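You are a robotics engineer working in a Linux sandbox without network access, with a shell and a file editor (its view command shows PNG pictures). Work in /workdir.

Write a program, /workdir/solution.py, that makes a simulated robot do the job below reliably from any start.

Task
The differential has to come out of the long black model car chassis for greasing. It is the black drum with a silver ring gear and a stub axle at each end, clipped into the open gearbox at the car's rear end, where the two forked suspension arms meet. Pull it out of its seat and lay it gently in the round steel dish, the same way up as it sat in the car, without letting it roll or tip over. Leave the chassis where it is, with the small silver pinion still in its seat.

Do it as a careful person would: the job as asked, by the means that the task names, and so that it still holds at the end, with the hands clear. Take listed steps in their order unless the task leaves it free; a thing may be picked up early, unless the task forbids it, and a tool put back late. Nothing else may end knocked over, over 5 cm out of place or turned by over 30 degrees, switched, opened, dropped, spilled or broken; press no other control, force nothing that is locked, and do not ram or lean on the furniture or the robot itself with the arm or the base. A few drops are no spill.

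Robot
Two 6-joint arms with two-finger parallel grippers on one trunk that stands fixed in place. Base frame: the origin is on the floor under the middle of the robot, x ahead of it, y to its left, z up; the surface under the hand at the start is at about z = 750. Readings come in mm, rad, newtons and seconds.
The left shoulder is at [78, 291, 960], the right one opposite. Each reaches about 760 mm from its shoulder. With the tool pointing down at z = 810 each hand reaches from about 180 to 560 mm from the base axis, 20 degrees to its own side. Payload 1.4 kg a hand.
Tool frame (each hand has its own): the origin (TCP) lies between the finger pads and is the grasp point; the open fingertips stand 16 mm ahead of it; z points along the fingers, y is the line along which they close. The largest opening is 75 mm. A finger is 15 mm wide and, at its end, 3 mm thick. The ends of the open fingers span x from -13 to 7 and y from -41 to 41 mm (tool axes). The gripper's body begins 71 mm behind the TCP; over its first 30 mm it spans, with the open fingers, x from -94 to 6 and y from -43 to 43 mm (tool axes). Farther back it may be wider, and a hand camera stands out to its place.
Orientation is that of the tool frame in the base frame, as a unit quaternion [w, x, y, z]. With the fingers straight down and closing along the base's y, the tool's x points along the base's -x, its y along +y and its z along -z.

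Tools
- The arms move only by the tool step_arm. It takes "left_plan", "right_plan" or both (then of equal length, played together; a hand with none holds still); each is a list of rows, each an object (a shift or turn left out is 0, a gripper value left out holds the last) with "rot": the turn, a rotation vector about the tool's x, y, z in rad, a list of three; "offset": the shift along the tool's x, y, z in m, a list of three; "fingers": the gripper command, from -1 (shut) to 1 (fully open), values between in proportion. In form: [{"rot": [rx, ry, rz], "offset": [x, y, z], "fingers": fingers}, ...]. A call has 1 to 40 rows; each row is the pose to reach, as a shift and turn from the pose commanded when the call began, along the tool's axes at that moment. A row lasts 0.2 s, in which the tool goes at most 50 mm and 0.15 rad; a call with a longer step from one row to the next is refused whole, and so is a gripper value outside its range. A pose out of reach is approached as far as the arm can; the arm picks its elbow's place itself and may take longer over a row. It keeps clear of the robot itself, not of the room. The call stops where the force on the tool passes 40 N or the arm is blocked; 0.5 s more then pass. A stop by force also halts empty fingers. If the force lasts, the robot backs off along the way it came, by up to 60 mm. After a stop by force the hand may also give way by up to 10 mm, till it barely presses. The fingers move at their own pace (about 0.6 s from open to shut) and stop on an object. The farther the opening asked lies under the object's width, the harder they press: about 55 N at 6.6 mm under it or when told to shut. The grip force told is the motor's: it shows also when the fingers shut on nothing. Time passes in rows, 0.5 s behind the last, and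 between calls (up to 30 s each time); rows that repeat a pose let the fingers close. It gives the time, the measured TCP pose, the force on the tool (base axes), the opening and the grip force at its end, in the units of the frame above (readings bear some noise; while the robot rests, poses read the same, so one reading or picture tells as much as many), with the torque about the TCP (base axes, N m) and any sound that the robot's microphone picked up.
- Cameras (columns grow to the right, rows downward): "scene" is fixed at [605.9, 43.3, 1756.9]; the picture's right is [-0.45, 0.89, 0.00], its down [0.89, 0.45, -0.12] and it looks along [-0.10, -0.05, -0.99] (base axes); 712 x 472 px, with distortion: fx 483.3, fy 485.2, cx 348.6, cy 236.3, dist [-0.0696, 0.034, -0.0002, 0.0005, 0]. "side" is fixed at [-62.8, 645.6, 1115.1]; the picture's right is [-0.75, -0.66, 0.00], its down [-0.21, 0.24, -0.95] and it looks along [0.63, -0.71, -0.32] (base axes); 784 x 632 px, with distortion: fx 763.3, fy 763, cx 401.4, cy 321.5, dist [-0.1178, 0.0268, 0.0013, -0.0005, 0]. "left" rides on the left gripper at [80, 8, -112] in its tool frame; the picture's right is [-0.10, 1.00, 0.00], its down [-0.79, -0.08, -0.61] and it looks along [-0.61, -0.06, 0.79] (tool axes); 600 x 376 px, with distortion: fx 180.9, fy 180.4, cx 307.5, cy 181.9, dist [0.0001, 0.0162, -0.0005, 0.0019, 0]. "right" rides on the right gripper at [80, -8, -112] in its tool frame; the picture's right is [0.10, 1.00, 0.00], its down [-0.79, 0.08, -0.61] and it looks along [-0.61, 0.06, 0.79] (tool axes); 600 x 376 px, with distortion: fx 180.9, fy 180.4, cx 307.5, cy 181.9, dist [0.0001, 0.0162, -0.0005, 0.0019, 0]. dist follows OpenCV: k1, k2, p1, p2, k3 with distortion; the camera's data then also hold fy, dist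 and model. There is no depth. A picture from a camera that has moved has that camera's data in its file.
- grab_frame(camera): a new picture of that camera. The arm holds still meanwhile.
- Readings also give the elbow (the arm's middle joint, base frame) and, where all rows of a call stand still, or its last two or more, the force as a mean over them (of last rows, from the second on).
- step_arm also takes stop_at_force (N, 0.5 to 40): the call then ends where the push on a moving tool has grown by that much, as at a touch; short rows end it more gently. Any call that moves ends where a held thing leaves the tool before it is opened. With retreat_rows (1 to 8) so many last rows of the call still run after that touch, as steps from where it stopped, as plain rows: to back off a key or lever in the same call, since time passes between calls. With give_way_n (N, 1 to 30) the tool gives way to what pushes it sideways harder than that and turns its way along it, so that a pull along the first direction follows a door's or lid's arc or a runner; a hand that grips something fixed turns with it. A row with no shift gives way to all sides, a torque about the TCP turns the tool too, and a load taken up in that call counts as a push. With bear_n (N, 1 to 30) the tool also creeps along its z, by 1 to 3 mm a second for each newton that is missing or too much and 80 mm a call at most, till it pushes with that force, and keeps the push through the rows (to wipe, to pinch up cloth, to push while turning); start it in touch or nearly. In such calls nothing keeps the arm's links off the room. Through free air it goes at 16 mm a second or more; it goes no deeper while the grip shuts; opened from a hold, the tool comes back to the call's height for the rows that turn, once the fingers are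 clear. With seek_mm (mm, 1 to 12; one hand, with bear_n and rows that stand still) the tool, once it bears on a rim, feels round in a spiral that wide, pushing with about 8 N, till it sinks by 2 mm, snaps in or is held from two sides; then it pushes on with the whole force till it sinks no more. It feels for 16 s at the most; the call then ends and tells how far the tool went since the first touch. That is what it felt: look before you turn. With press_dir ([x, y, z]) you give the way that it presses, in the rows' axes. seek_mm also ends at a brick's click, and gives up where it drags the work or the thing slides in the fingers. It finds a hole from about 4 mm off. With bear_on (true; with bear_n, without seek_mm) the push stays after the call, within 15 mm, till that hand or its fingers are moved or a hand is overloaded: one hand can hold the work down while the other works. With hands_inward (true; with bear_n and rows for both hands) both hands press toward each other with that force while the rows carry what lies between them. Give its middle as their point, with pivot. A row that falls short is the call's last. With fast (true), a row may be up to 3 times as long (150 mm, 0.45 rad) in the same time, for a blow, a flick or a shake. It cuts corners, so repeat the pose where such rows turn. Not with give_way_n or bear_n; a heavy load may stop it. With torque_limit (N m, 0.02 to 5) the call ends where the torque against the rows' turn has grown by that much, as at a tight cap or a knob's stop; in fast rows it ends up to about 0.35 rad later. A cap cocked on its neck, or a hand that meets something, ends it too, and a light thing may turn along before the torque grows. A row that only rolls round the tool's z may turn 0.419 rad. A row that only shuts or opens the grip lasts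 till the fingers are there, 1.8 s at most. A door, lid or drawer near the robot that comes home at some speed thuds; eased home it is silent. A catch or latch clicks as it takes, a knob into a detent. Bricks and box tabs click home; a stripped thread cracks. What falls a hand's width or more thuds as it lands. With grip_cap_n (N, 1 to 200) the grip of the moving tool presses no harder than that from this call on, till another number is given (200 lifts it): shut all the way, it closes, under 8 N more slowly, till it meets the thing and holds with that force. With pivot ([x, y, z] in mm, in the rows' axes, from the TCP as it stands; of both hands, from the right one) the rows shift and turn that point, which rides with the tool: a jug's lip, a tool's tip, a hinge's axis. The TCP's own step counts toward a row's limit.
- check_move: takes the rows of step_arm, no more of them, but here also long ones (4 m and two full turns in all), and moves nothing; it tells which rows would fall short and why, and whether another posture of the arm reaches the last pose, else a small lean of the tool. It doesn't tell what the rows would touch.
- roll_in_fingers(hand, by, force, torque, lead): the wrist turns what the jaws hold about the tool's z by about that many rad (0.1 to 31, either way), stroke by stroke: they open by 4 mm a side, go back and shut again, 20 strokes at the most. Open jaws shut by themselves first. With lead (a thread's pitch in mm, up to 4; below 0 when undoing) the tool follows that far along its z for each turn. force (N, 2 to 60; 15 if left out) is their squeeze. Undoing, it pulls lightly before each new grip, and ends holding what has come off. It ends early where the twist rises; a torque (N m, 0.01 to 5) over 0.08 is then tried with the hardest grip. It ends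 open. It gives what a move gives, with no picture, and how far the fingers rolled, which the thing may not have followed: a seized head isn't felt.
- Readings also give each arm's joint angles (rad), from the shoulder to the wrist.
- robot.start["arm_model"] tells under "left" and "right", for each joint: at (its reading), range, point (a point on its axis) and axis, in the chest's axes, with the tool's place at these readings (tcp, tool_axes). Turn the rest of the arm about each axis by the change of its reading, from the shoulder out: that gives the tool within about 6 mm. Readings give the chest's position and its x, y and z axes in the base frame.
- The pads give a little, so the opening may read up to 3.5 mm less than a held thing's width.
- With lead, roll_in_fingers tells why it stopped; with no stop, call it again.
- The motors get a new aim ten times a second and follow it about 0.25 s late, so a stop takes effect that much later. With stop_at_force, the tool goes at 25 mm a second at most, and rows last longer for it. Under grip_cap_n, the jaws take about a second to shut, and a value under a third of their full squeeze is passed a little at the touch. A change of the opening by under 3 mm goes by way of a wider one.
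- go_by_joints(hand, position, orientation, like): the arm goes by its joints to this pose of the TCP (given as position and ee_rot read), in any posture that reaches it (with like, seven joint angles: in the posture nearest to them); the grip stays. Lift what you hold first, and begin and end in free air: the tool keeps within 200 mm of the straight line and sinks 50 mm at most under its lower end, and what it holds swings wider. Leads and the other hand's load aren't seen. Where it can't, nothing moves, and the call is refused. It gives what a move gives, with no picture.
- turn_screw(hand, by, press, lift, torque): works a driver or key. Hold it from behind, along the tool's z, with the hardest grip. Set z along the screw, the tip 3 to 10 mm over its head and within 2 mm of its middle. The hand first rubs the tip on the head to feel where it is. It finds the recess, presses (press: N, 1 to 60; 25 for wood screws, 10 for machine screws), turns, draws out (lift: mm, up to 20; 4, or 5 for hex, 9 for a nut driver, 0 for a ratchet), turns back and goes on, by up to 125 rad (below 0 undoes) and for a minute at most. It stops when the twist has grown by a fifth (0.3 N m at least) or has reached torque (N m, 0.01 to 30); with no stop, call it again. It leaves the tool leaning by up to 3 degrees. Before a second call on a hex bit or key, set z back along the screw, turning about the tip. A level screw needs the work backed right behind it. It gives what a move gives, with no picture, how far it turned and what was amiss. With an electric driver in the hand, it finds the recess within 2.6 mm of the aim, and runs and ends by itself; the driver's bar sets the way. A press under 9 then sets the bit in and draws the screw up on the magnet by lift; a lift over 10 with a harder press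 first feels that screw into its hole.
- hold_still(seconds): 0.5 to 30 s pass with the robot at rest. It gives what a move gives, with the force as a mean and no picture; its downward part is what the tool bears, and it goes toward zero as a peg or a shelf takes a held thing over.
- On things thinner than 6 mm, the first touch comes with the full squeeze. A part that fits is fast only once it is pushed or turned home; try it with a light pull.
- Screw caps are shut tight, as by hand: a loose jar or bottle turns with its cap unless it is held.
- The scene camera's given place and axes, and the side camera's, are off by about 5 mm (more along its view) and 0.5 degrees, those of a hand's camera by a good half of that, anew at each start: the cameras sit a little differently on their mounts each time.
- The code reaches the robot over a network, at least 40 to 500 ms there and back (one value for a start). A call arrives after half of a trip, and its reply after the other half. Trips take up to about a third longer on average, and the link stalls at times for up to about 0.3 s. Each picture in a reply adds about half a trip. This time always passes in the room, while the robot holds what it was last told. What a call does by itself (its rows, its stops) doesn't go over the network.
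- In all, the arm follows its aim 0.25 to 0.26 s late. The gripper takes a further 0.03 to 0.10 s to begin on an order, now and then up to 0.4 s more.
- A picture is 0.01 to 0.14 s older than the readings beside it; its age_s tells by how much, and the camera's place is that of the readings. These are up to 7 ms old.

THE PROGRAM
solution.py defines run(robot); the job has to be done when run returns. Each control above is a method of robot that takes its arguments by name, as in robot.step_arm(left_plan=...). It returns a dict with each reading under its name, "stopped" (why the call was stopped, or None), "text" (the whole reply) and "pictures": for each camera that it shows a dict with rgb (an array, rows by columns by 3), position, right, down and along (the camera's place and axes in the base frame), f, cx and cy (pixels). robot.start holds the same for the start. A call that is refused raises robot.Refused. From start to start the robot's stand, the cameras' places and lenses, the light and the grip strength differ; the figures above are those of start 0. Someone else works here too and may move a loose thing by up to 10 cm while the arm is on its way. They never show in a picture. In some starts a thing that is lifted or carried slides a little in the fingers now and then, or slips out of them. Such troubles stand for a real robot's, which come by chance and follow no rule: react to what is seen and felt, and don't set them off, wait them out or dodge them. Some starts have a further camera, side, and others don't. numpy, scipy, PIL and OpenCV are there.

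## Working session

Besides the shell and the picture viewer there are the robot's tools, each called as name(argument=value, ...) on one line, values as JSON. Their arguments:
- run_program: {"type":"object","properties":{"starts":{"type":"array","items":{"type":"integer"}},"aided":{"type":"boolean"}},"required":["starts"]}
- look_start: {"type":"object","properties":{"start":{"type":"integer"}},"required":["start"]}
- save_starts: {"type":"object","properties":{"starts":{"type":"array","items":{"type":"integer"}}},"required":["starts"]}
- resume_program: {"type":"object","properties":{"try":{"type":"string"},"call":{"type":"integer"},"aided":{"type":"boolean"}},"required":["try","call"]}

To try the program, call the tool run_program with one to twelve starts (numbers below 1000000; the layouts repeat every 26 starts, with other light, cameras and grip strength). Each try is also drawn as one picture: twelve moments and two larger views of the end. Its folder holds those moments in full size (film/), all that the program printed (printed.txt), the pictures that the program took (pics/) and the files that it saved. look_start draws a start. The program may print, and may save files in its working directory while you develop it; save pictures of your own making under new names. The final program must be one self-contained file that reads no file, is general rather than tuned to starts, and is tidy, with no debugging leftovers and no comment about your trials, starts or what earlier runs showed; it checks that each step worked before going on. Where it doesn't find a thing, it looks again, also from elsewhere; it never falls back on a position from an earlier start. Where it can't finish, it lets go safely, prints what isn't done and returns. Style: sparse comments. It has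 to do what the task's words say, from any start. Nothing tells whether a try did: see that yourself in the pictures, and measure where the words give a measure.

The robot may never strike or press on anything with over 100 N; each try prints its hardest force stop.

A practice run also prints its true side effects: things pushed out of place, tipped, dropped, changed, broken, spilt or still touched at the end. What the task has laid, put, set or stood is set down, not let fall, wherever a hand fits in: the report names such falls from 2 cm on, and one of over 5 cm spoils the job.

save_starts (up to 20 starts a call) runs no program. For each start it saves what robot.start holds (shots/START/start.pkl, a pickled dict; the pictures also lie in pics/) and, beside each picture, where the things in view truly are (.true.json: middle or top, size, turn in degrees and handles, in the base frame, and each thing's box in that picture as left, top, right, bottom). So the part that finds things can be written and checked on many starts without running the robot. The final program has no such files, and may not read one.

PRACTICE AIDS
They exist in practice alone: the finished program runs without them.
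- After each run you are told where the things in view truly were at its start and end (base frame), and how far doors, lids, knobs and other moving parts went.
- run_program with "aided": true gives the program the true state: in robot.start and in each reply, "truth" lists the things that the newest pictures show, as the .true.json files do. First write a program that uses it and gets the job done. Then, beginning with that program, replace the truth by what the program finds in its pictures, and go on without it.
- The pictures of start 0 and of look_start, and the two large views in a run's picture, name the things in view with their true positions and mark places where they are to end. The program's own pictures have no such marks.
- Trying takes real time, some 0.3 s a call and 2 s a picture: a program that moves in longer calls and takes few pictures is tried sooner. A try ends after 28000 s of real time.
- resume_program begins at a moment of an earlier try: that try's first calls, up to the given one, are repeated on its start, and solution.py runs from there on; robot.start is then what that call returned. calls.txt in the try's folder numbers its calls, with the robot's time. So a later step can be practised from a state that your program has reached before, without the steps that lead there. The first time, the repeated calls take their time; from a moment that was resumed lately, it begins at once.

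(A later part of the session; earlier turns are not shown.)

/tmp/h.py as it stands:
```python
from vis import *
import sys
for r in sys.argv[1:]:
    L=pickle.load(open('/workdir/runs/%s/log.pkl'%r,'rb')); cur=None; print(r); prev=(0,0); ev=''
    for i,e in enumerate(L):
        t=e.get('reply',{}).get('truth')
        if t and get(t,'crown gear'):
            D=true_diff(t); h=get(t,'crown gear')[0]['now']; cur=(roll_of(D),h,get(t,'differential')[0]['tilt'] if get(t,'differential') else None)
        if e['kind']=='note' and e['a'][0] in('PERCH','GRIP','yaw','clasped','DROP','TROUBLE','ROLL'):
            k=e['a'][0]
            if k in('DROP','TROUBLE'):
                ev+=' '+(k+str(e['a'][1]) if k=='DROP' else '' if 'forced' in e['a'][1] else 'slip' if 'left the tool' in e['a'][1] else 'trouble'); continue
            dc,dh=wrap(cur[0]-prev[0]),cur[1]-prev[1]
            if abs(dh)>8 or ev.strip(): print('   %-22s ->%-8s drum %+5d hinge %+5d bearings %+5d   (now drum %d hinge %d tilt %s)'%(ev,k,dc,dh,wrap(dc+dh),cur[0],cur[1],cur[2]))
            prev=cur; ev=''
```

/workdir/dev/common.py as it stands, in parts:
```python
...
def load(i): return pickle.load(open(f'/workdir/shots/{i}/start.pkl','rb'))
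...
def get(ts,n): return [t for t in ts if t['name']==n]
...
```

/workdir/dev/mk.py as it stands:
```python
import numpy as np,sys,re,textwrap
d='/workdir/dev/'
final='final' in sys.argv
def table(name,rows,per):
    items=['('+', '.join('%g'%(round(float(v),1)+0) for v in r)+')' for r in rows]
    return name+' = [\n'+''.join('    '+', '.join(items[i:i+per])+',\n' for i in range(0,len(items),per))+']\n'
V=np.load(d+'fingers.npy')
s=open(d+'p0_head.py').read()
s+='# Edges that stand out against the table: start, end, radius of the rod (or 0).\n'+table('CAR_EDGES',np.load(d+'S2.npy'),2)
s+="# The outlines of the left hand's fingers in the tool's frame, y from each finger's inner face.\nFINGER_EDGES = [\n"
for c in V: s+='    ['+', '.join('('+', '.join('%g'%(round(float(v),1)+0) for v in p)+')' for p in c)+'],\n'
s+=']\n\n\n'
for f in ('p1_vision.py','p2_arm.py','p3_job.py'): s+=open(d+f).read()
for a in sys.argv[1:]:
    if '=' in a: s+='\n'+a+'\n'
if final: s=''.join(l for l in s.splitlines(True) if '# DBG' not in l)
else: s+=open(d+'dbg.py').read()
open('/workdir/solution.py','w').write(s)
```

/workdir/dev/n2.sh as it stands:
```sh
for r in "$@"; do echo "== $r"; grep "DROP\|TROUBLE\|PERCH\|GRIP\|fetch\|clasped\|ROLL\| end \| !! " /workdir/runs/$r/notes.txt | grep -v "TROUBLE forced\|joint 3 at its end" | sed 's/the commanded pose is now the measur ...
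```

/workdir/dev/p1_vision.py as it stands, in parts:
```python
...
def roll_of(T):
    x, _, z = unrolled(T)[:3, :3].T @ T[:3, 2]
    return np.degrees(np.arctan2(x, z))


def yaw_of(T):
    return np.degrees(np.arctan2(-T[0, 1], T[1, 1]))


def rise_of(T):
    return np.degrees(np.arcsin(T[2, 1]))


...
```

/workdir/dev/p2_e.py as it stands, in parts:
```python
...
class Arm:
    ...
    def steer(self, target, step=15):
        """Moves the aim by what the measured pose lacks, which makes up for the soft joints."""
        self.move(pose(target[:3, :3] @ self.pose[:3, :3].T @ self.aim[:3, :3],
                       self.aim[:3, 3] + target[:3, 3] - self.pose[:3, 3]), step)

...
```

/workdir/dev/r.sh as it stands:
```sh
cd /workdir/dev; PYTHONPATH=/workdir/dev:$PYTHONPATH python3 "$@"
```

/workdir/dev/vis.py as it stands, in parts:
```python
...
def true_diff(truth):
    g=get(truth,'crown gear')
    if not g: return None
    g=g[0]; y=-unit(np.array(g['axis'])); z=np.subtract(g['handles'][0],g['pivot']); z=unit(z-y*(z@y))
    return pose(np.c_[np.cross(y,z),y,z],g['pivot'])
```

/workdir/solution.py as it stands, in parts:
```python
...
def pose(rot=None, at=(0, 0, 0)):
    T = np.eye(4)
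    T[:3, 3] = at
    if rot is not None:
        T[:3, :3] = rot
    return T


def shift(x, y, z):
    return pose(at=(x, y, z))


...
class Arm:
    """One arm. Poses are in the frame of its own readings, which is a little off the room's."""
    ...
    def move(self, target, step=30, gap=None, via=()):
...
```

```bash
cd /workdir; for r in 106 110 115 117 118; do echo == $r; grep "DROP\|TROUBLE\|PERCH\|fetch\|clasped\|ROLL\| end \| rest \|GRIP" runs/037_start$r/notes.txt | sed 's/the left arm stopped in//; s/(left hand): the held thing//' | cut -c1-140; done; bash dev/r.sh /tmp/h.py 037_start106
```

```text
== 106
38.1 GRIP 61.4 [0.0, 0.2, 0.1, -0.5, 0.1, -1.7] TRUE [456  22 782] yaw 0 rise 0 roll 0
61.9 TROUBLE  row 4  left the tool TRUE [455  21 782] yaw 0 rise 0 roll 26
92.5 PERCH 3 0.16 [ 0.6 -3.3 -0.2] -0.97 -3.35 TRUE [ 0 -2  0] yaw 0 rise 0 roll 26
142.3 GRIP 61.4 [-0.2, -0.5, -0.0, 1.7, -1.0, -0.1] TRUE [455  19 782] yaw 0 rise 0 roll 26
171.9 DROP at 2 of 34 
173.3 TROUBLE the left arm forced drop TRUE [360  16 764] yaw 11 rise 16 roll 15
188.4 rest [9.3, 1.0, 12.5, 361.2, -10.3, 768.6] rolled -36.86 0.79 TRUE [360  16 764] yaw 11 rise 16 roll 15
188.4 fetch 24 [4, 16, 8, 13] 
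206.0 clasped 8.9 TRUE [359   8 764] yaw 8 rise 15 roll 12
247.8 rest [13.2, 0.2, 1.5, 380.7, 278.2, 767.5] rolled 0.14 -5.05 TRUE [377 278 764] yaw 1 rise 16 roll 0
258.9 ROLL -5.05 True TRUE [377 278 764] yaw 1 rise 16 roll 0
274.4 clasped 61.4 TRUE [376 277 764] yaw 1 rise 17 roll 0
310.7 rest [11.3, 0.3, 2.9, 328.2, 181.4, 780.6] rolled -3.42 -8.51 TRUE [326 199 768] yaw 3 rise 16 roll 4
316.2 end (np.float64(0.0), np.True_, np.False_, np.True_) TRUE [326 199 768] yaw 3 rise 16 roll 4
== 110
39.8 GRIP 61.6 [0.1, -0.0, 0.1, -0.4, 0.1, 0.4] TRUE [456  71 782] yaw 0 rise 0 roll 0
71.3 DROP at 14 of 22 
75.3 TROUBLE the left arm forced drop TRUE [377 158 764] yaw -62 rise 16 roll -171
91.9 rest [13.7, -10.8, -76.1, 380.3, 144.5, 768.5] rolled 205.64 -155.06 TRUE [381 148 764] yaw -75 rise 16 roll -127
91.9 fetch -24 [7, 4, 13, 14] 
119.8 clasped 8.7 TRUE [387 151 764] yaw -74 rise 16 roll -127
125.1 TROUBLE  row 1  left the tool TRUE [345 133 764] yaw -84 rise 16 roll -88
139.2 rest [13.0, -11.9, -84.4, 342.8, 129.5, 769.1] rolled 24.04 -130.5 TRUE [345 133 764] yaw -84 rise 16 roll -88
139.2 fetch 6 [17, 16, 15, 14] 
157.2 clasped 32.3 TRUE [344 132 764] yaw -85 rise 17 roll -89
196.1 rest [11.9, -0.5, -4.9, 386.1, 374.1, 765.6] rolled 13.83 -106.85 TRUE [387 374 764] yaw -1 rise 16 roll -71
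210.0 ROLL -92.85 False TRUE [387 374 764] yaw -1 rise 16 roll -71
225.7 clasped 61.2 TRUE [387 374 764] yaw -1 rise 16 roll -73
260.4 rest [15.1, -0.1, -0.9, 381.9, 378.4, 767.7] rolled 2.11 -40.4 TRUE [384 377 764] yaw 0 rise 17 roll -18
274.4 ROLL -43.4 False TRUE [384 377 764] yaw 0 rise 17 roll -18
290.2 clasped 61.2 TRUE [385 376 764] yaw 0 rise 17 roll -23
319.3 rest [14.0, 0.1, 0.7, 380.5, 377.8, 767.0] rolled -2.34 -2.56 TRUE [382 376 764] yaw 2 rise 16 roll 18
333.3 ROLL 18.44 True TRUE [382 376 764] yaw 2 rise 16 roll 18
351.8 clasped 61.6 TRUE [382 374 764] yaw 2 rise 16 roll 18
356.8 TROUBLE  row 1  left the tool TRUE [360 365 764] yaw 20 rise 16 roll -51
371.1 rest [10.7, 1.7, 17.6, 360.4, 364.5, 764.5] rolled -47.65 -27.21 TRUE [360 365 764] yaw 20 rise 16 roll -54
371.1 fetch 6 [17, 16, 15, 14] 
398.0 clasped 32.3 TRUE [356 363 764] yaw 24 rise 17 roll -63
436.7 rest [15.8, 0.1, 0.4, 387.7, 384.5, 766.6] rolled -2.18 -20.59 TRUE [389 382 764] yaw 1 rise 17 roll -46
450.9 ROLL -43.59 False TRUE [389 382 764] yaw 1 rise 17 roll -46
469.9 clasped 61.2 TRUE [390 382 764] yaw 1 rise 17 roll -47
504.6 rest [15.4, -0.6, -4.4, 383.6, 378.2, 768.0] rolled 12.04 11.85 TRUE [386 376 764] yaw -3 rise 16 roll 0
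518.5 ROLL -1.15 True TRUE [386 376 764] yaw -3 rise 16 roll 0
536.6 clasped 61.6 TRUE [386 376 764] yaw -3 rise 17 roll 1
569.1 rest [14.6, -0.4, -2.9, 331.7, 245.6, 772.0] rolled 7.35 6.85 TRUE [333 248 768] yaw 0 rise 16 roll 0
575.1 end (np.float64(0.0), np.True_, np.False_, np.True_) TRUE [333 248 768] yaw 0 rise 16 roll 0
== 115
33.2 GRIP 61.6 [0.1, 0.1, -0.0, 1.0, 0.3, -1.9] TRUE [456  21 782] yaw 0 rise 0 roll 0
60.8 DROP at 5 of 21 
62.7 TROUBLE the left arm forced drop TRUE [362  37 764] yaw -7 rise 17 roll 2
77.5 rest [13.1, -1.0, -8.4, 360.5, 21.3, 770.6] rolled 17.56 14.57 TRUE [361  37 764] yaw -6 rise 16 roll -3
77.5 fetch 24 [6, 16, 10, 14] 
95.3 clasped 9.0 TRUE [360  35 764] yaw -8 rise 16 roll 2
133.7 rest [12.6, -0.1, -0.5, 419.8, 268.8, 766.8] rolled -3.07 -3.02 TRUE [417 270 764] yaw 1 rise 16 roll -15
144.6 ROLL -38.02 False TRUE [417 270 764] yaw 1 rise 16 roll -15
159.8 clasped 61.2 TRUE [421 269 764] yaw 1 rise 16 roll -19
191.7 rest [13.8, -0.2, -2.0, 427.6, 274.4, 768.0] rolled 1.7 -1.03 TRUE [425 275 764] yaw 0 rise 16 roll 19
202.8 ROLL 14.97 True TRUE [425 275 764] yaw 0 rise 16 roll 19
217.8 clasped 61.6 TRUE [425 275 764] yaw 0 rise 16 roll 19
220.5 TROUBLE  row 9  left the tool TRUE [396 258 764] yaw 26 rise 16 roll -68
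233.2 rest [10.6, 2.3, 24.5, 400.3, 252.2, 767.5] rolled -70.93 -54.68 TRUE [396 258 764] yaw 27 rise 16 roll -70
233.2 fetch 6 [17, 16, 15, 14] 
251.8 clasped 32.0 TRUE [395 257 764] yaw 27 rise 16 roll -68
288.7 rest [11.3, -0.4, -4.0, 423.2, 276.7, 764.3] rolled 6.06 -41.61 TRUE [420 278 764] yaw 0 rise 16 roll -69
299.6 ROLL -50.61 False TRUE [420 278 764] yaw 0 rise 16 roll -69
315.2 clasped 61.2 TRUE [421 278 764] yaw -1 rise 15 roll -68
350.4 rest [14.5, -0.1, -0.7, 426.6, 273.1, 767.8] rolled -1.76 -4.63 TRUE [425 274 764] yaw 0 rise 17 roll -19
361.6 ROLL -40.63 False TRUE [425 274 764] yaw 0 rise 17 roll -19
377.2 clasped 61.2 TRUE [427 274 764] yaw 0 rise 17 roll -23
410.5 rest [14.7, -0.1, -1.2, 426.4, 273.4, 767.9] rolled 0.01 -2.92 TRUE [425 274 764] yaw 0 rise 16 roll 19
421.6 ROLL 16.08 True TRUE [425 274 764] yaw 0 rise 16 roll 19
436.6 clasped 61.2 TRUE [425 274 764] yaw 0 rise 16 roll 19
468.2 rest [14.3, -0.5, -4.3, 333.8, 188.1, 777.3] rolled 6.95 3.81 TRUE [335 199 768] yaw 0 rise 16 roll 0
473.7 end (np.float64(4.0), np.True_, np.False_, np.True_) TRUE [335 199 768] yaw 0 rise 16 roll 0
== 117
36.1 GRIP 61.4 [-0.1, -0.1, -0.0, -0.1, 0.2, -0.9] TRUE [456  22 782] yaw 0 rise 0 roll 0
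56.5 DROP at 1 of 10 
57.8 TROUBLE the left arm forced drop TRUE [460  19 785] yaw 12 rise -10 roll 157
102.8 PERCH 4 0.23 [ 4.3 -2.8  4. ] 14.06 -9.75 TRUE [ 4 -3  3] yaw 12 rise -10 roll 157
149.7 GRIP 61.4 [0.4, -0.2, 0.1, -0.5, 0.7, 1.2] TRUE [459  20 785] yaw 12 rise -10 roll 153
210.5 rest [12.1, 0.7, 6.9, 378.5, 322.8, 764.6] rolled -17.74 31.2 TRUE [380 323 764] yaw 8 rise 16 roll 108
221.8 ROLL 77.2 False TRUE [380 323 764] yaw 8 rise 16 roll 108
236.8 clasped 61.4 TRUE [381 324 764] yaw 8 rise 16 roll 110
265.2 rest [12.5, -0.4, -3.4, 396.7, 326.0, 764.9] rolled 10.11 37.46 TRUE [399 326 764] yaw -1 rise 16 roll 54
276.4 ROLL -73.54 False TRUE [399 326 764] yaw -1 rise 16 roll 54
289.0 clasped 61.4 TRUE [399 325 764] yaw -1 rise 16 roll 51
318.9 rest [14.9, -0.0, -0.1, 374.3, 327.9, 768.7] rolled 1.47 -20.23 TRUE [379 328 764] yaw 0 rise 16 roll 110
330.1 ROLL -32.23 False TRUE [379 328 764] yaw 0 rise 16 roll 110
343.1 clasped 61.4 TRUE [379 327 764] yaw 0 rise 16 roll 110
373.3 rest [14.2, -0.0, -0.3, 376.2, 326.2, 768.7] rolled 2.23 4.37 TRUE [380 326 764] yaw 0 rise 16 roll 143
384.4 ROLL 148.37 False TRUE [380 326 764] yaw 0 rise 16 roll 143
399.8 clasped 61.4 TRUE [380 326 764] yaw 0 rise 16 roll 143
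432.9 rest [11.9, -0.1, -1.1, 384.0, 321.9, 765.1] rolled 3.63 100.09 TRUE [386 322 764] yaw 1 rise 16 roll 91
444.0 ROLL 98.09 False TRUE [386 322 764] yaw 1 rise 16 roll 91
459.1 clasped 61.4 TRUE [386 322 764] yaw 1 rise 16 roll 89
493.3 rest [13.2, -0.1, -0.9, 387.0, 322.7, 765.7] rolled 3.27 51.38 TRUE [390 323 764] yaw 0 rise 16 roll 36
504.4 ROLL 39.38 True TRUE [390 323 764] yaw 0 rise 16 roll 36
521.2 clasped 61.4 TRUE [390 322 764] yaw 0 rise 16 roll 36
550.1 rest [15.5, -0.2, -1.6, 332.0, 200.9, 768.1] rolled 4.81 6.67 TRUE [335 200 768] yaw 0 rise 16 roll 0
558.0 end (np.float64(0.0), np.True_, np.False_, np.True_) TRUE [335 200 768] yaw 0 rise 16 roll 0
== 118
45.3 GRIP 61.6 [-0.3, -0.1, 0.2, -0.0, 0.2, -1.6] TRUE [406  22 782] yaw 0 rise 0 roll 0
77.8 DROP at 14 of 21 
81.9 TROUBLE the left arm forced drop TRUE [287 101 766] yaw -41 rise 2 roll 50
100.9 rest [14.1, -6.0, -46.1, 270.8, 82.1, 771.1] rolled -14.21 -14.24 TRUE [274  85 764] yaw -41 rise 16 roll 53
100.9 fetch 6 [17, 16, 15, 14] 
119.0 clasped 32.0 TRUE [273  85 764] yaw -41 rise 16 roll 53
158.2 rest [14.4, 0.6, 4.8, 376.4, 285.2, 766.3] rolled -22.27 -24.61 TRUE [378 286 764] yaw 9 rise 16 roll 36
172.7 ROLL 36.39 True TRUE [378 286 764] yaw 9 rise 16 roll 36
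193.1 clasped 61.6 TRUE [378 284 764] yaw 9 rise 16 roll 36
201.3 TROUBLE  row 12  left the tool TRUE [334 250 769] yaw -20 rise -13 roll 16
236.8 rest [-17.2, 3.9, -25.6, 333.8, 248.5, 775.3] rolled -49.97 -38.8 TRUE [334 250 769] yaw -20 rise -13 roll 16
236.8 fetch 6 [17, 16, 15, 14] 
257.7 clasped 22.4 TRUE [334 249 769] yaw -19 rise -13 roll 16
293.3 rest [16.7, -0.0, -0.3, 379.9, 299.3, 768.8] rolled -9.02 -35.48 TRUE [381 299 764] yaw 3 rise 16 roll 18
308.1 ROLL 18.52 True TRUE [381 299 764] yaw 3 rise 16 roll 18
325.8 clasped 61.6 TRUE [381 298 764] yaw 3 rise 17 roll 18
361.8 rest [13.8, -8.7, -64.2, 284.3, 194.8, 773.8] rolled 2.1 2.67 TRUE [284 196 768] yaw -58 rise 16 roll -6
369.7 end (np.float64(0.0), np.True_, np.False_, np.True_) TRUE [284 196 768] yaw -58 rise 16 roll -6
037_start106
    slip                  ->PERCH    drum   +26 hinge    +3 bearings   +30   (now drum 26 hinge 3 tilt 30)
                          ->yaw      drum    +4 hinge   -50 bearings   -46   (now drum 30 hinge -47 tilt 21)
```

```bash
cd /workdir; cat > /tmp/a.py <<'E'
from vis import *
import sys,os,re
for r in ('037_start106','035_start103','035_start104','035_start100','035_start85'):
    L=pickle.load(open('/workdir/runs/%s/log.pkl'%r,'rb'))
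    g=[i for i,e in enumerate(L) if e['kind']=='note' and e['a'][0]=='GRIP'][1]
    print(r)
    for e in L[g-3:]:
        t=e.get('reply',{}).get('truth')
        if e['kind']=='note' and e['a'][0] in('!!','PRESS'): print('    ',e['a'])
        if e['kind']=='note' and e['a'][0]=='yaw': break
        if e['kind']=='step_arm' and t and get(t,'crown gear'):
            D=true_diff(t); p=get(t,'pinion in its bearings'); 
            print(e['reply']['clock'],list(e['args'])[0][:5],D[:3,3],p and p[0]['centre'],'roll %d hinge %d'%(roll_of(D),get(t,'crown gear')[0]['now']),'yaw %d rise %d'%(yaw_of(D),rise_of(D)),e['reply']['left_ft_force'])
E
bash dev/r.sh /tmp/a.py
```

```text
037_start106
142.3 left_ [455.  19. 782.] [481.0, 22.0, 782.0] roll 26 hinge 3 yaw 0 rise 0 [-2.9, 3.4, 2.2]
144.7 right [455.  19. 782.] [481.0, 22.0, 782.0] roll 26 hinge 3 yaw 0 rise 0 [-3.6, 4.1, 2.5]
146.1 right [455.  19. 782.] [481.0, 22.0, 782.0] roll 26 hinge 3 yaw 0 rise 0 [-2.9, 3.1, 2.4]
148.0 right [455.  19. 782.] [481.0, 22.0, 782.0] roll 26 hinge 3 yaw 0 rise 0 [-3.4, 2.2, 1.1]
150.0 right [455.  19. 782.] [481.0, 22.0, 782.0] roll 26 hinge 3 yaw 0 rise 0 [-2.9, 3.1, 0.9]
     ('PRESS', array([-2.6, -0.1, -8.4]))
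151.4 left_ [455.  19. 782.] [481.0, 22.0, 782.0] roll 24 hinge 0 yaw 0 rise 0 [-4.0, 3.2, -0.5]
152.8 left_ [455.  19. 783.] [481.0, 22.0, 782.0] roll 24 hinge -11 yaw 0 rise 0 [-2.4, 1.8, 0.1]
154.2 left_ [454.  19. 785.] [481.0, 22.0, 782.0] roll 30 hinge -23 yaw 0 rise 0 [-0.8, 0.8, -1.1]
155.6 left_ [454.  20. 786.] [481.0, 22.0, 782.0] roll 24 hinge -30 yaw 0 rise 0 [-1.4, 1.0, -2.1]
157.0 left_ [452.  21. 787.] [481.0, 22.0, 782.0] roll 28 hinge -43 yaw 0 rise 0 [-0.6, 1.3, -2.6]
158.5 left_ [452.  21. 798.] [481.0, 22.0, 782.0] roll 24 hinge -47 yaw 0 rise 0 [2.6, -3.1, -2.1]
163.9 right [452.  21. 798.] [481.0, 22.0, 782.0] roll 24 hinge -47 yaw 0 rise 0 [2.9, -2.2, -2.6]
165.5 left_ [454.  19. 816.] [481.0, 22.0, 782.0] roll 30 hinge -47 yaw 0 rise 0 [2.5, -2.2, -2.1]
035_start103
183.1 left_ [457.  15. 781.] [482.0, 18.0, 782.0] roll 51 hinge 10 yaw -1 rise -1 [2.4, -2.1, 4.0]
185.8 right [457.  15. 781.] [482.0, 18.0, 782.0] roll 51 hinge 10 yaw -1 rise -1 [2.7, -1.6, 1.9]
187.8 right [457.  15. 781.] [482.0, 18.0, 782.0] roll 51 hinge 10 yaw -1 rise -1 [2.6, -1.4, 2.4]
190.2 right [457.  15. 781.] [482.0, 19.0, 782.0] roll 51 hinge 10 yaw -1 rise -1 [2.1, -2.5, 3.4]
192.5 right [457.  15. 781.] [482.0, 19.0, 782.0] roll 51 hinge 10 yaw -1 rise -1 [2.2, -1.8, 3.1]
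     ('PRESS', array([-1.5,  0.2, -9.6]))
194.0 left_ [457.  15. 781.] [482.0, 19.0, 782.0] roll 51 hinge 10 yaw -1 rise -1 [2.2, -0.8, 1.4]
195.5 left_ [457.  15. 781.] [482.0, 19.0, 782.0] roll 48 hinge 10 yaw -1 rise -1 [-1.6, 1.6, -0.7]
197.1 left_ [456.  15. 783.] [482.0, 19.0, 782.0] roll 54 hinge -6 yaw -1 rise -1 [-1.6, 1.5, -1.1]
198.6 left_ [455.  16. 785.] [482.0, 19.0, 782.0] roll 48 hinge -26 yaw -1 rise -1 [-2.1, 1.7, -1.1]
200.1 left_ [453.  17. 787.] [482.0, 19.0, 782.0] roll 51 hinge -27 yaw -1 rise -1 [-3.3, 1.2, -2.1]
201.8 left_ [454.  16. 794.] [482.0, 19.0, 782.0] roll 54 hinge -27 yaw -1 rise -1 [1.0, -1.1, -2.7]
207.3 right [455.  16. 794.] [482.0, 18.0, 782.0] roll 52 hinge -27 yaw -1 rise -1 [0.7, -1.4, -1.9]
209.1 left_ [459.  13. 817.] [482.0, 18.0, 782.0] roll 48 hinge -27 yaw -1 rise -2 [3.8, -3.1, -1.4]
035_start104
174.5 left_ [456.  65. 782.] [482.0, 68.0, 782.0] roll 59 hinge 8 yaw 0 rise 0 [-1.7, 1.4, 0.8]
177.0 right [456.  65. 782.] [482.0, 68.0, 782.0] roll 59 hinge 6 yaw 0 rise 0 [-1.1, 1.1, 2.6]
178.4 right [456.  65. 782.] [482.0, 68.0, 782.0] roll 59 hinge 4 yaw 0 rise 0 [-1.7, 0.8, 2.1]
180.6 right [456.  65. 782.] [482.0, 68.0, 782.0] roll 59 hinge 2 yaw 0 rise 0 [-1.1, 2.0, 1.9]
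182.5 right [456.  65. 782.] [482.0, 68.0, 782.0] roll 59 hinge 1 yaw 0 rise 0 [-1.1, 2.1, 2.9]
     ('PRESS', array([-0.9, -2.5, -8.4]))
183.9 left_ [455.  65. 782.] [482.0, 68.0, 782.0] roll 59 hinge 1 yaw 0 rise 0 [-3.3, 2.7, 0.1]
185.3 left_ [455.  65. 783.] [482.0, 68.0, 782.0] roll 59 hinge -9 yaw 0 rise 0 [-3.3, 2.5, -0.4]
186.7 left_ [455.  65. 784.] [482.0, 68.0, 782.0] roll 59 hinge -21 yaw 0 rise 0 [-1.7, 1.8, -1.6]
188.1 left_ [453.  66. 786.] [482.0, 69.0, 782.0] roll 61 hinge -32 yaw 0 rise 0 [-1.4, 1.7, -0.6]
189.4 left_ [452.  67. 788.] [482.0, 69.0, 782.0] roll 59 hinge -33 yaw 0 rise 0 [-2.7, 1.8, -2.8]
191.0 left_ [455.  65. 799.] [482.0, 69.0, 782.0] roll 59 hinge -33 yaw 0 rise 0 [3.2, -1.8, -2.3]
196.4 right [455.  65. 799.] [481.0, 68.0, 782.0] roll 59 hinge -33 yaw 0 rise 0 [3.8, -1.8, -2.0]
197.8 left_ [455.  65. 813.] [481.0, 68.0, 782.0] roll 55 hinge -33 yaw 0 rise 0 [3.5, -2.2, -2.2]
035_start100
229.1 left_ [457.  16. 781.] [482.0, 20.0, 782.0] roll 89 hinge -2 yaw -1 rise -1 [2.1, -1.4, 2.6]
232.8 right [457.  16. 781.] [482.0, 20.0, 782.0] roll 89 hinge -2 yaw -1 rise -1 [2.2, -1.3, 1.7]
235.0 right [457.  16. 781.] [482.0, 20.0, 782.0] roll 89 hinge -2 yaw -1 rise -1 [1.4, 0.8, 3.2]
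237.8 right [457.  16. 781.] [482.0, 20.0, 782.0] roll 89 hinge -2 yaw -1 rise -1 [0.4, -1.3, 2.4]
240.1 right [457.  16. 781.] [482.0, 20.0, 782.0] roll 89 hinge -2 yaw -1 rise -1 [1.3, -0.6, 2.1]
     ('PRESS', array([-3.1, -0.9, -7.8]))
241.8 left_ [457.  16. 781.] [482.0, 20.0, 782.0] roll 89 hinge -2 yaw -1 rise -1 [-0.7, 0.2, -0.2]
243.6 left_ [457.  16. 783.] [482.0, 20.0, 782.0] roll 89 hinge -2 yaw -1 rise -1 [-6.9, 5.2, -0.4]
245.3 left_ [456.  17. 784.] [482.0, 20.0, 782.0] roll 89 hinge -3 yaw -1 rise -1 [-2.3, 2.5, -1.6]
247.0 left_ [455.  18. 786.] [482.0, 20.0, 782.0] roll 90 hinge -3 yaw -1 rise -1 [-2.2, 2.2, -1.6]
248.7 left_ [455.  17. 789.] [482.0, 20.0, 782.0] roll 94 hinge -3 yaw -1 rise -1 [-1.3, 0.9, -2.5]
250.6 left_ [458.  16. 799.] [482.0, 20.0, 782.0] roll 90 hinge -3 yaw -1 rise -1 [3.3, -1.8, -1.2]
256.6 right [458.  15. 800.] [482.0, 20.0, 782.0] roll 94 hinge -3 yaw -1 rise -1 [2.4, -2.3, -1.8]
258.3 left_ [455.  18. 812.] [482.0, 20.0, 782.0] roll 90 hinge -3 yaw -1 rise -1 [0.3, 1.0, -3.2]
035_start85
     ('!!', ['heard: snap'], None)
168.5 right [406.  22. 783.] [432.0, 21.0, 783.0] roll -4 hinge 5 yaw 1 rise -1 [0.0, 0.8, 0.4]
169.9 right [406.  22. 783.] [432.0, 21.0, 783.0] roll -4 hinge 5 yaw 1 rise -1 [-0.6, 0.8, 2.0]
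172.2 right [406.  23. 783.] [432.0, 22.0, 783.0] roll -5 hinge 5 yaw 1 rise -1 [0.8, 0.2, 2.0]
174.3 right [406.  23. 783.] [432.0, 21.0, 782.0] roll -5 hinge 5 yaw 1 rise -1 [-0.2, 0.0, 1.9]
     ('!!', ['heard: pop'], None)
     ('PRESS', array([ -3.2,   1.5, -10.6]))
175.7 left_ [406.  23. 782.] [432.0, 22.0, 783.0] roll -4 hinge 5 yaw 1 rise -1 [-2.2, 0.5, -0.1]
     ('!!', ['heard: snap'], None)
177.1 left_ [406.  23. 783.] [432.0, 22.0, 782.0] roll -4 hinge 5 yaw 1 rise -1 [-1.7, 1.2, -0.8]
     ('!!', ['heard: pop'], None)
178.6 left_ [406.  23. 784.] [432.0, 22.0, 782.0] roll -4 hinge 6 yaw 1 rise -1 [-0.1, -1.0, -1.2]
180.0 left_ [405.  23. 786.] [432.0, 22.0, 782.0] roll -4 hinge 8 yaw 1 rise -1 [-0.3, 0.7, -1.8]
181.4 left_ [405.  23. 788.] [432.0, 22.0, 782.0] roll -4 hinge 8 yaw 1 rise 0 [-1.6, -0.3, -2.5]
183.1 left_ [406.  22. 801.] [432.0, 22.0, 782.0] roll -4 hinge 8 yaw 1 rise -1 [1.4, -3.4, -1.5]
188.3 right [407.  22. 801.] [432.0, 21.0, 782.0] roll -9 hinge 8 yaw 1 rise -1 [1.7, -2.1, -1.7]
189.6 left_ [407.  25. 813.] [432.0, 21.0, 782.0] roll -4 hinge 8 yaw 1 rise 0 [0.7, -0.9, -2.3]
```

```bash
cd /workdir; grep -h " 150.0 s" runs/037_start106/calls.txt; grep -h " 192.5 s" runs/035_start103/calls.txt; grep -h " 182.5 s" runs/035_start104/calls.txt; grep -h " 240.1 s" runs/035_start100/calls.txt
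cat > dev/pulltest.py <<'E'
def run(robot):
    left = Arm(robot, 'left'); low = left.pose[:3, 3].copy()
    for i in range(9):
        left.move(shift(*STEP) @ left.aim, PACE)
        t = LOG_T[-1]
        print((left.pose[:3, 3] - low).round(1), [(q['pivot'], q['now']) for q in t if q['name'] == 'crown gear'])
        if left.pose[2, 3] > low[2] + 9: break
LOG_T = []
_take = Arm.take
def take(self, r): LOG_T.append(r.get('truth', [])); _take(self, r)
Arm.take = take
E
cat > dev/pt.sh <<'E'
cd /workdir/dev; python3 mk.py final; (echo "STEP=$1; PACE=$2"; cat pulltest.py) >> ../solution.py
E
bash dev/pt.sh "(2,0,4)" 2
```

```text
126 150.0 s step_arm
123 192.5 s step_arm
125 182.5 s step_arm
133 240.1 s step_arm
```

resume_program(try="037_start106", call=126, aided=true)

```text
start 106: the program crashed; ended at 150 s after 0 calls; force stops 0; side effects: chassis is still touched; crown gear is still touched; picture: runs/038_start106/film.png
truly, at the start (base frame, mm): model car chassis middle [642.0, 20.0, 766.0], turned -90.0 degrees; steel parts dish middle [330.0, 200.0, 760.0], turned -90.0 degrees; steel washer middle [348.0, 222.0, 755.0], turned -90.0 degrees; steel washer middle [327.0, 226.0, 755.0], turned -50.0 degrees; left suspension arm middle [453.0, 67.0, 777.0], turned to -0.0 degrees (shut 0.0, open 22.0); crown gear middle [456.0, 25.0, 782.0], turned to -0.0 degrees (shut 0.0, open 360.0); differential middle [456.0, 22.0, 782.0], turned -90.0 degrees; pinion shaft middle [481.0, 21.0, 782.0], turned to -0.0 degrees (shut 0.0, open 360.0); pinion in its bearings middle [482.0, 21.0, 782.0], turned -90.0 degrees; right suspension arm middle [452.0, -29.0, 779.0], turned to -0.0 degrees (shut 0.0, open 22.0); small screwdriver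 middle [536.0, 364.0, 758.0], turned 7.0 degrees; 3 mm silver hex key middle [512.0, 409.0, 751.0], turned -10.0 degrees; 2 mm black hex key middle [600.0, 125.0, 751.0], turned -102.0 degrees; white cap middle [610.0, 311.0, 758.0], turned 39.0 degrees; thread lock tube middle [629.0, 288.0, 756.0], turned 39.0 degrees; cocktail stick middle [673.0, 292.0, 751.0], turned -18.0 degrees
truly, at the end (base frame, mm): model car chassis middle [641.0, 22.0, 766.0], turned -90.0 degrees; steel parts dish middle [330.0, 200.0, 760.0], turned -90.0 degrees; differential middle [455.0, 19.0, 782.0], turned -90.0 degrees; crown gear middle [455.0, 22.0, 782.0], turned to 3.3 degrees (shut 0.0, open 360.0); pinion in its bearings middle [481.0, 22.0, 782.0], turned -90.0 degrees; right suspension arm middle [451.0, -27.0, 779.0], turned to -0.0 degrees (shut 0.0, open 22.0); left suspension arm middle [452.0, 69.0, 777.0], turned to -0.0 degrees (shut 0.0, open 22.0); 2 mm black hex key middle [600.0, 125.0, 751.0], turned -102.0 degrees; steel washer middle [348.0, 222.0, 755.0], turned -90.0 degrees; steel washer middle [327.0, 226.0, 755.0], turned -50.0 degrees; drive cup middle [704.0, 182.0, 756.0], turned 47.0 degrees; thread lock tube middle [629.0, 288.0, 756.0], turned 39.0 degrees; white cap middle [610.0, 311.0, 758.0], turned 39.0 degrees; small screwdriver middle [536.0, 364.0, 758.0], turned 7.0 degrees; cocktail stick middle [673.0, 292.0, 751.0], turned -18.0 degrees; drive shaft middle [528.0, -340.0, 753.0], turned -94.0 degrees
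truly, parts that move: left suspension arm turns from 0 (shut) to 22 (open) degrees: -0 at the start, -0 to -0 on the way, -0 at the end; crown gear turns from 0 (shut) to 360 (open) degrees: -0 at the start, -0.5 to 5 on the way, 3.3 at the end; pinion shaft turns from 0 (shut) to 360 (open) degrees: -0 at the start, -0 to 7.6 on the way, 7.6 at the end; right suspension arm turns from 0 (shut) to 22 (open) degrees: -0 at the start, -0 to -0 on the way, -0 at the end; parts scale tare button slides from 0 (shut) to 2 (open) mm: -0 at the start, -0 to -0 on the way, -0 at the end
Traceback (most recent call last):
  File "solution.py", line 1099, in run
    left = Arm(robot, 'left'); low = left.pose[:3, 3].copy()
  File "solution.py", line 464, in __init__
    self.told_mount = self.mount = inv(self.pose) @ View(robot.start['pictures'][side]).T
                                                         ~~~~~~~~~~~~~~~~~~~~~~~^^^^^^
KeyError: 'left'
```

resume_program(try="035_start103", call=123, aided=true)

```text
start 103: the program crashed; ended at 193 s after 0 calls; force stops 0; side effects: chassis is still touched; crown gear is still touched; picture: runs/039_start103/film.png
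truly, at the start (base frame, mm): model car chassis middle [642.0, 20.0, 766.0], turned -90.0 degrees; steel parts dish middle [330.0, 200.0, 760.0], turned -90.0 degrees; steel washer middle [348.0, 222.0, 755.0], turned -90.0 degrees; steel washer middle [327.0, 226.0, 755.0], turned -50.0 degrees; left suspension arm middle [453.0, 67.0, 777.0], turned to -0.0 degrees (shut 0.0, open 22.0); crown gear middle [456.0, 25.0, 782.0], turned to -0.0 degrees (shut 0.0, open 360.0); differential middle [456.0, 22.0, 782.0], turned -90.0 degrees; pinion shaft middle [481.0, 21.0, 782.0], turned to -0.0 degrees (shut 0.0, open 360.0); pinion in its bearings middle [482.0, 21.0, 782.0], turned -90.0 degrees; right suspension arm middle [452.0, -29.0, 779.0], turned to -0.0 degrees (shut 0.0, open 22.0); 2 mm black hex key middle [600.0, 125.0, 751.0], turned -102.0 degrees; small screwdriver middle [536.0, 364.0, 758.0], turned 7.0 degrees; 3 mm silver hex key middle [512.0, 409.0, 751.0], turned -10.0 degrees; white cap middle [610.0, 311.0, 758.0], turned 39.0 degrees; thread lock tube middle [629.0, 288.0, 756.0], turned 39.0 degrees; cocktail stick middle [673.0, 292.0, 751.0], turned -18.0 degrees
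truly, at the end (base frame, mm): model car chassis middle [642.0, 19.0, 766.0], turned -90.0 degrees; steel parts dish middle [330.0, 200.0, 760.0], turned -90.0 degrees; differential middle [457.0, 15.0, 781.0], turned -91.0 degrees; crown gear middle [457.0, 18.0, 781.0], turned to 10.5 degrees (shut 0.0, open 360.0); pinion shaft middle [481.0, 19.0, 782.0], turned to -0.3 degrees (shut 0.0, open 360.0); pinion in its bearings middle [482.0, 19.0, 782.0], turned -90.0 degrees; right suspension arm middle [452.0, -31.0, 779.0], turned to -0.0 degrees (shut 0.0, open 22.0); left suspension arm middle [453.0, 65.0, 777.0], turned to -0.0 degrees (shut 0.0, open 22.0); 2 mm black hex key middle [600.0, 125.0, 751.0], turned -102.0 degrees; steel washer middle [348.0, 222.0, 755.0], turned -90.0 degrees; steel washer middle [327.0, 226.0, 755.0], turned -50.0 degrees; drive cup middle [704.0, 182.0, 756.0], turned 47.0 degrees; thread lock tube middle [629.0, 288.0, 756.0], turned 39.0 degrees; white cap middle [610.0, 311.0, 758.0], turned 39.0 degrees; small screwdriver middle [536.0, 364.0, 758.0], turned 7.0 degrees; cocktail stick middle [673.0, 292.0, 751.0], turned -18.0 degrees
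truly, parts that move: left suspension arm turns from 0 (shut) to 22 (open) degrees: -0 at the start, -0 to -0 on the way, -0 at the end; crown gear turns from 0 (shut) to 360 (open) degrees: -0 at the start, -0.1 to 10.7 on the way, 10.5 at the end; pinion shaft turns from 0 (shut) to 360 (open) degrees: -0 at the start, -0.4 to -0 on the way, -0.3 at the end; right suspension arm turns from 0 (shut) to 22 (open) degrees: -0 at the start, -0 to -0 on the way, -0 at the end; parts scale tare button slides from 0 (shut) to 2 (open) mm: -0 at the start, -0 to -0 on the way, -0 at the end
Traceback (most recent call last):
  File "solution.py", line 1099, in run
    left = Arm(robot, 'left'); low = left.pose[:3, 3].copy()
  File "solution.py", line 464, in __init__
    self.told_mount = self.mount = inv(self.pose) @ View(robot.start['pictures'][side]).T
                                                         ~~~~~~~~~~~~~~~~~~~~~~~^^^^^^
KeyError: 'left'
```

resume_program(try="035_start104", call=125, aided=true)

```text
start 104: the program crashed; ended at 183 s after 0 calls; force stops 0; side effects: chassis is still touched; crown gear is still touched; picture: runs/040_start104/film.png
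truly, at the start (base frame, mm): model car chassis middle [642.0, 70.0, 766.0], turned -90.0 degrees; steel parts dish middle [330.0, 250.0, 760.0], turned -90.0 degrees; steel washer middle [348.0, 272.0, 755.0], turned -90.0 degrees; steel washer middle [327.0, 276.0, 755.0], turned -50.0 degrees; left suspension arm middle [453.0, 117.0, 777.0], turned to -0.0 degrees (shut 0.0, open 22.0); right suspension arm middle [452.0, 21.0, 779.0], turned to -0.0 degrees (shut 0.0, open 22.0); crown gear middle [456.0, 75.0, 782.0], turned to -0.0 degrees (shut 0.0, open 360.0); differential middle [456.0, 72.0, 782.0], turned -90.0 degrees; pinion shaft middle [481.0, 71.0, 782.0], turned to -0.0 degrees (shut 0.0, open 360.0); pinion in its bearings middle [482.0, 71.0, 782.0], turned -90.0 degrees; small screwdriver middle [536.0, 414.0, 758.0], turned 7.0 degrees; 2 mm black hex key middle [600.0, 175.0, 751.0], turned -102.0 degrees; drive shaft middle [528.0, -290.0, 753.0], turned -94.0 degrees; hub carrier middle [468.0, -364.0, 766.0], turned -70.0 degrees; drive shaft middle [550.0, -290.0, 753.0], turned -84.0 degrees; 3 mm silver hex key middle [512.0, 459.0, 751.0], turned -10.0 degrees
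truly, at the end (base frame, mm): model car chassis middle [641.0, 69.0, 766.0], turned -89.0 degrees; steel parts dish middle [330.0, 250.0, 760.0], turned -90.0 degrees; differential middle [456.0, 65.0, 782.0], turned -90.0 degrees; crown gear middle [455.0, 67.0, 782.0], turned to 1.9 degrees (shut 0.0, open 360.0); pinion in its bearings middle [482.0, 68.0, 782.0], turned -89.0 degrees; right suspension arm middle [452.0, 19.0, 779.0], turned to -0.0 degrees (shut 0.0, open 22.0); left suspension arm middle [452.0, 115.0, 777.0], turned to -0.0 degrees (shut 0.0, open 22.0); 2 mm black hex key middle [600.0, 175.0, 751.0], turned -102.0 degrees; steel washer middle [348.0, 272.0, 755.0], turned -90.0 degrees; steel washer middle [327.0, 276.0, 755.0], turned -50.0 degrees; drive cup middle [704.0, 232.0, 756.0], turned 47.0 degrees; thread lock tube middle [629.0, 338.0, 756.0], turned 39.0 degrees; white cap middle [610.0, 361.0, 758.0], turned 39.0 degrees; small screwdriver middle [536.0, 414.0, 758.0], turned 7.0 degrees; cocktail stick middle [673.0, 342.0, 751.0], turned -18.0 degrees; drive shaft middle [528.0, -290.0, 753.0], turned -94.0 degrees
truly, parts that move: left suspension arm turns from 0 (shut) to 22 (open) degrees: -0 at the start, -0 to -0 on the way, -0 at the end; right suspension arm turns from 0 (shut) to 22 (open) degrees: -0 at the start, -0 to -0 on the way, -0 at the end; crown gear turns from 0 (shut) to 360 (open) degrees: -0 at the start, -0.2 to 8.2 on the way, 1.9 at the end; pinion shaft turns from 0 (shut) to 360 (open) degrees: -0 at the start, -0 to 5.9 on the way, 5.8 at the end
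Traceback (most recent call last):
  File "solution.py", line 1099, in run
    left = Arm(robot, 'left'); low = left.pose[:3, 3].copy()
  File "solution.py", line 464, in __init__
    self.told_mount = self.mount = inv(self.pose) @ View(robot.start['pictures'][side]).T
                                                         ~~~~~~~~~~~~~~~~~~~~~~~^^^^^^
KeyError: 'left'
```

resume_program(try="035_start100", call=133, aided=true)

```text
start 100: the program crashed; ended at 240 s after 0 calls; force stops 0; side effects: chassis is still touched; crown gear is still touched; picture: runs/041_start100/film.png
truly, at the start (base frame, mm): model car chassis middle [642.0, 20.0, 766.0], turned -90.0 degrees; steel parts dish middle [330.0, 200.0, 760.0], turned -90.0 degrees; right suspension arm middle [452.0, -29.0, 779.0], turned to -0.0 degrees (shut 0.0, open 22.0); steel washer middle [327.0, 226.0, 755.0], turned -50.0 degrees; steel washer middle [348.0, 222.0, 755.0], turned -90.0 degrees; differential middle [456.0, 22.0, 782.0], turned -90.0 degrees; crown gear middle [456.0, 25.0, 782.0], turned to -0.0 degrees (shut 0.0, open 360.0); pinion shaft middle [481.0, 21.0, 782.0], turned to -0.0 degrees (shut 0.0, open 360.0); pinion in its bearings middle [482.0, 21.0, 782.0], turned -90.0 degrees; left suspension arm middle [453.0, 67.0, 777.0], turned to -0.0 degrees (shut 0.0, open 22.0); drive shaft middle [528.0, -340.0, 753.0], turned -94.0 degrees; wheel nut middle [465.0, -415.0, 780.0], turned -70.0 degrees; drive shaft middle [550.0, -340.0, 753.0], turned -84.0 degrees; hub carrier middle [468.0, -414.0, 766.0], turned -70.0 degrees; wheel nut middle [465.0, -460.0, 780.0], turned -120.0 degrees; hub carrier middle [467.0, -462.0, 766.0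], turned -120.0 degrees
truly, at the end (base frame, mm): model car chassis middle [642.0, 19.0, 766.0], turned -90.0 degrees; steel parts dish middle [330.0, 200.0, 760.0], turned -90.0 degrees; differential middle [457.0, 16.0, 781.0], turned -92.0 degrees; crown gear middle [457.0, 19.0, 781.0], turned to -2.5 degrees (shut 0.0, open 360.0); pinion shaft middle [481.0, 20.0, 782.0], turned to -0.2 degrees (shut 0.0, open 360.0); pinion in its bearings middle [482.0, 20.0, 782.0], turned -90.0 degrees; right suspension arm middle [452.0, -29.0, 779.0], turned to -0.0 degrees (shut 0.0, open 22.0); left suspension arm middle [453.0, 66.0, 777.0], turned to -0.0 degrees (shut 0.0, open 22.0); 2 mm black hex key middle [600.0, 125.0, 751.0], turned -102.0 degrees; steel washer middle [348.0, 222.0, 755.0], turned -90.0 degrees; steel washer middle [327.0, 226.0, 755.0], turned -50.0 degrees; drive cup middle [704.0, 182.0, 756.0], turned 47.0 degrees; thread lock tube middle [629.0, 288.0, 756.0], turned 39.0 degrees; white cap middle [610.0, 311.0, 758.0], turned 39.0 degrees; small screwdriver middle [536.0, 364.0, 758.0], turned 7.0 degrees; cocktail stick middle [673.0, 292.0, 751.0], turned -18.0 degrees
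truly, parts that move: right suspension arm turns from 0 (shut) to 22 (open) degrees: -0 at the start, -0 to -0 on the way, -0 at the end; crown gear turns from 0 (shut) to 360 (open) degrees: -0 at the start, -2.5 to 1.8 on the way, -2.5 at the end; pinion shaft turns from 0 (shut) to 360 (open) degrees: -0 at the start, -0.2 to 0.2 on the way, -0.2 at the end; left suspension arm turns from 0 (shut) to 22 (open) degrees: -0 at the start, -0 to -0 on the way, -0 at the end; parts scale tare button slides from 0 (shut) to 2 (open) mm: -0 at the start, -0 to -0 on the way, -0 at the end
Traceback (most recent call last):
  File "solution.py", line 1099, in run
    left = Arm(robot, 'left'); low = left.pose[:3, 3].copy()
  File "solution.py", line 464, in __init__
    self.told_mount = self.mount = inv(self.pose) @ View(robot.start['pictures'][side]).T
                                                         ~~~~~~~~~~~~~~~~~~~~~~~^^^^^^
KeyError: 'left'
```

```bash
cd /workdir; cat > dev/pulltest.py <<'E'
def run(robot):
    robot.start['pictures']['left'] = robot.grab_frame(camera='left')['pictures']['left']
    left = Arm(robot, 'left'); home = left.pose; aim = left.aim
    def gear():
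        q = [q for t in LOG_T for q in t if q['name'] == 'crown gear'][-1]
        return np.array(q['pivot']), q['now']
    for step, pace in (((2, 0, 4), 2), ((1, 0, 4), 2), ((3, 0, 4), 2), ((1.5, 0, 4), 2), ((5, 0, 20), 10), ((10, 0, 20), 10), ((2, 0, 4), 2)):
        p0, h0 = gear(); low = left.pose[2, 3]; out = []
        for i in range(9):
            left.move(shift(*step) @ left.aim, pace)
            p, h = gear(); out.append('(%d,%d|%d)' % (p[0] - p0[0], p[2] - p0[2], h - h0))
            if left.pose[2, 3] > low + 8: break
        print(step, p0, *out)
        for z in (12, 6, 0, -1): left.steer(shift(0, 0, z) @ home, 3)
LOG_T = []
_take = Arm.take
def take(self, r): LOG_T.append(r.get('truth', [])); _take(self, r)
Arm.take = take
E
bash dev/pt.sh 0 0
```

```text
(no output)
```

resume_program(try="037_start106", call=126, aided=true)

```text
start 106: the program ran to its end; ended at 222 s after 53 calls; force stops 0; side effects: chassis is still touched; crown gear is still touched; picture: runs/042_start106/film.png
truly, at the start (base frame, mm): model car chassis middle [642.0, 20.0, 766.0], turned -90.0 degrees; steel parts dish middle [330.0, 200.0, 760.0], turned -90.0 degrees; steel washer middle [348.0, 222.0, 755.0], turned -90.0 degrees; steel washer middle [327.0, 226.0, 755.0], turned -50.0 degrees; left suspension arm middle [453.0, 67.0, 777.0], turned to -0.0 degrees (shut 0.0, open 22.0); crown gear middle [456.0, 25.0, 782.0], turned to -0.0 degrees (shut 0.0, open 360.0); differential middle [456.0, 22.0, 782.0], turned -90.0 degrees; pinion shaft middle [481.0, 21.0, 782.0], turned to -0.0 degrees (shut 0.0, open 360.0); pinion in its bearings middle [482.0, 21.0, 782.0], turned -90.0 degrees; right suspension arm middle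 [452.0, -29.0, 779.0], turned to -0.0 degrees (shut 0.0, open 22.0); small screwdriver middle [536.0, 364.0, 758.0], turned 7.0 degrees; 3 mm silver hex key middle [512.0, 409.0, 751.0], turned -10.0 degrees; 2 mm black hex key middle [600.0, 125.0, 751.0], turned -102.0 degrees; white cap middle [610.0, 311.0, 758.0], turned 39.0 degrees; thread lock tube middle [629.0, 288.0, 756.0], turned 39.0 degrees; cocktail stick middle [673.0, 292.0, 751.0], turned -18.0 degrees
truly, at the end (base frame, mm): model car chassis middle [641.0, 21.0, 766.0], turned -90.0 degrees; steel parts dish middle [330.0, 200.0, 760.0], turned -90.0 degrees; differential middle [455.0, 18.0, 782.0], turned -91.0 degrees; crown gear middle [455.0, 21.0, 782.0], turned to -26.0 degrees (shut 0.0, open 360.0); pinion shaft middle [480.0, 22.0, 782.0], turned to 7.5 degrees (shut 0.0, open 360.0); pinion in its bearings middle [481.0, 22.0, 782.0], turned -90.0 degrees; right suspension arm middle [451.0, -28.0, 779.0], turned to -0.0 degrees (shut 0.0, open 22.0); left suspension arm middle [452.0, 68.0, 777.0], turned to -0.0 degrees (shut 0.0, open 22.0); 2 mm black hex key middle [600.0, 125.0, 751.0], turned -102.0 degrees; steel washer middle [348.0, 222.0, 755.0], turned -90.0 degrees; drive cup middle [704.0, 182.0, 756.0], turned 47.0 degrees; thread lock tube middle [629.0, 288.0, 756.0], turned 39.0 degrees; white cap middle [610.0, 311.0, 758.0], turned 39.0 degrees; small screwdriver middle [536.0, 364.0, 758.0], turned 7.0 degrees; cocktail stick middle [673.0, 292.0, 751.0], turned -18.0 degrees; drive shaft middle [528.0, -340.0, 753.0], turned -94.0 degrees
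truly, parts that move: left suspension arm turns from 0 (shut) to 22 (open) degrees: -0 at the start, -0 to -0 on the way, -0 at the end; crown gear turns from 0 (shut) to 360 (open) degrees: -0 at the start, -28 to 4.1 on the way, -26 at the end; pinion shaft turns from 0 (shut) to 360 (open) degrees: -0 at the start, -0 to 7.6 on the way, 7.5 at the end; right suspension arm turns from 0 (shut) to 22 (open) degrees: -0 at the start, -0 to -0 on the way, -0 at the end
(2, 0, 4) [455.  19. 782.] (0,0|-6) (0,2|-6) (-1,4|-6) (1,8|-6)
(1, 0, 4) [455.  19. 781.] (0,1|0) (0,1|-6) (-1,5|-18) (-1,9|-18)
(3, 0, 4) [456.  18. 783.] (0,0|0) (0,2|0) (3,6|0) (5,10|0)
(1.5, 0, 4) [454.  18. 784.] (0,3|0) (1,6|0) (1,8|0) (3,12|0)
(5, 0, 20) [456.  17. 792.] (-1,0|0) (2,13|0)
(10, 0, 20) [456.  17. 792.] (1,1|0) (11,13|0)
(2, 0, 4) [455.  23. 782.] (0,0|0) (0,4|0) (1,8|0) (1,10|0)
```

```bash
cd /workdir; sed -i 's/for step, pace in .*/for step, pace in (((2.3, 0, 4), 2), ((3, 0, 4), 2), ((2, 0, 4), 2), ((1, 0, 4), 2), ((2.3, 0, 4), 2)):/' dev/pulltest.py; bash dev/pt.sh 0 0
```

```text
(no output)
```

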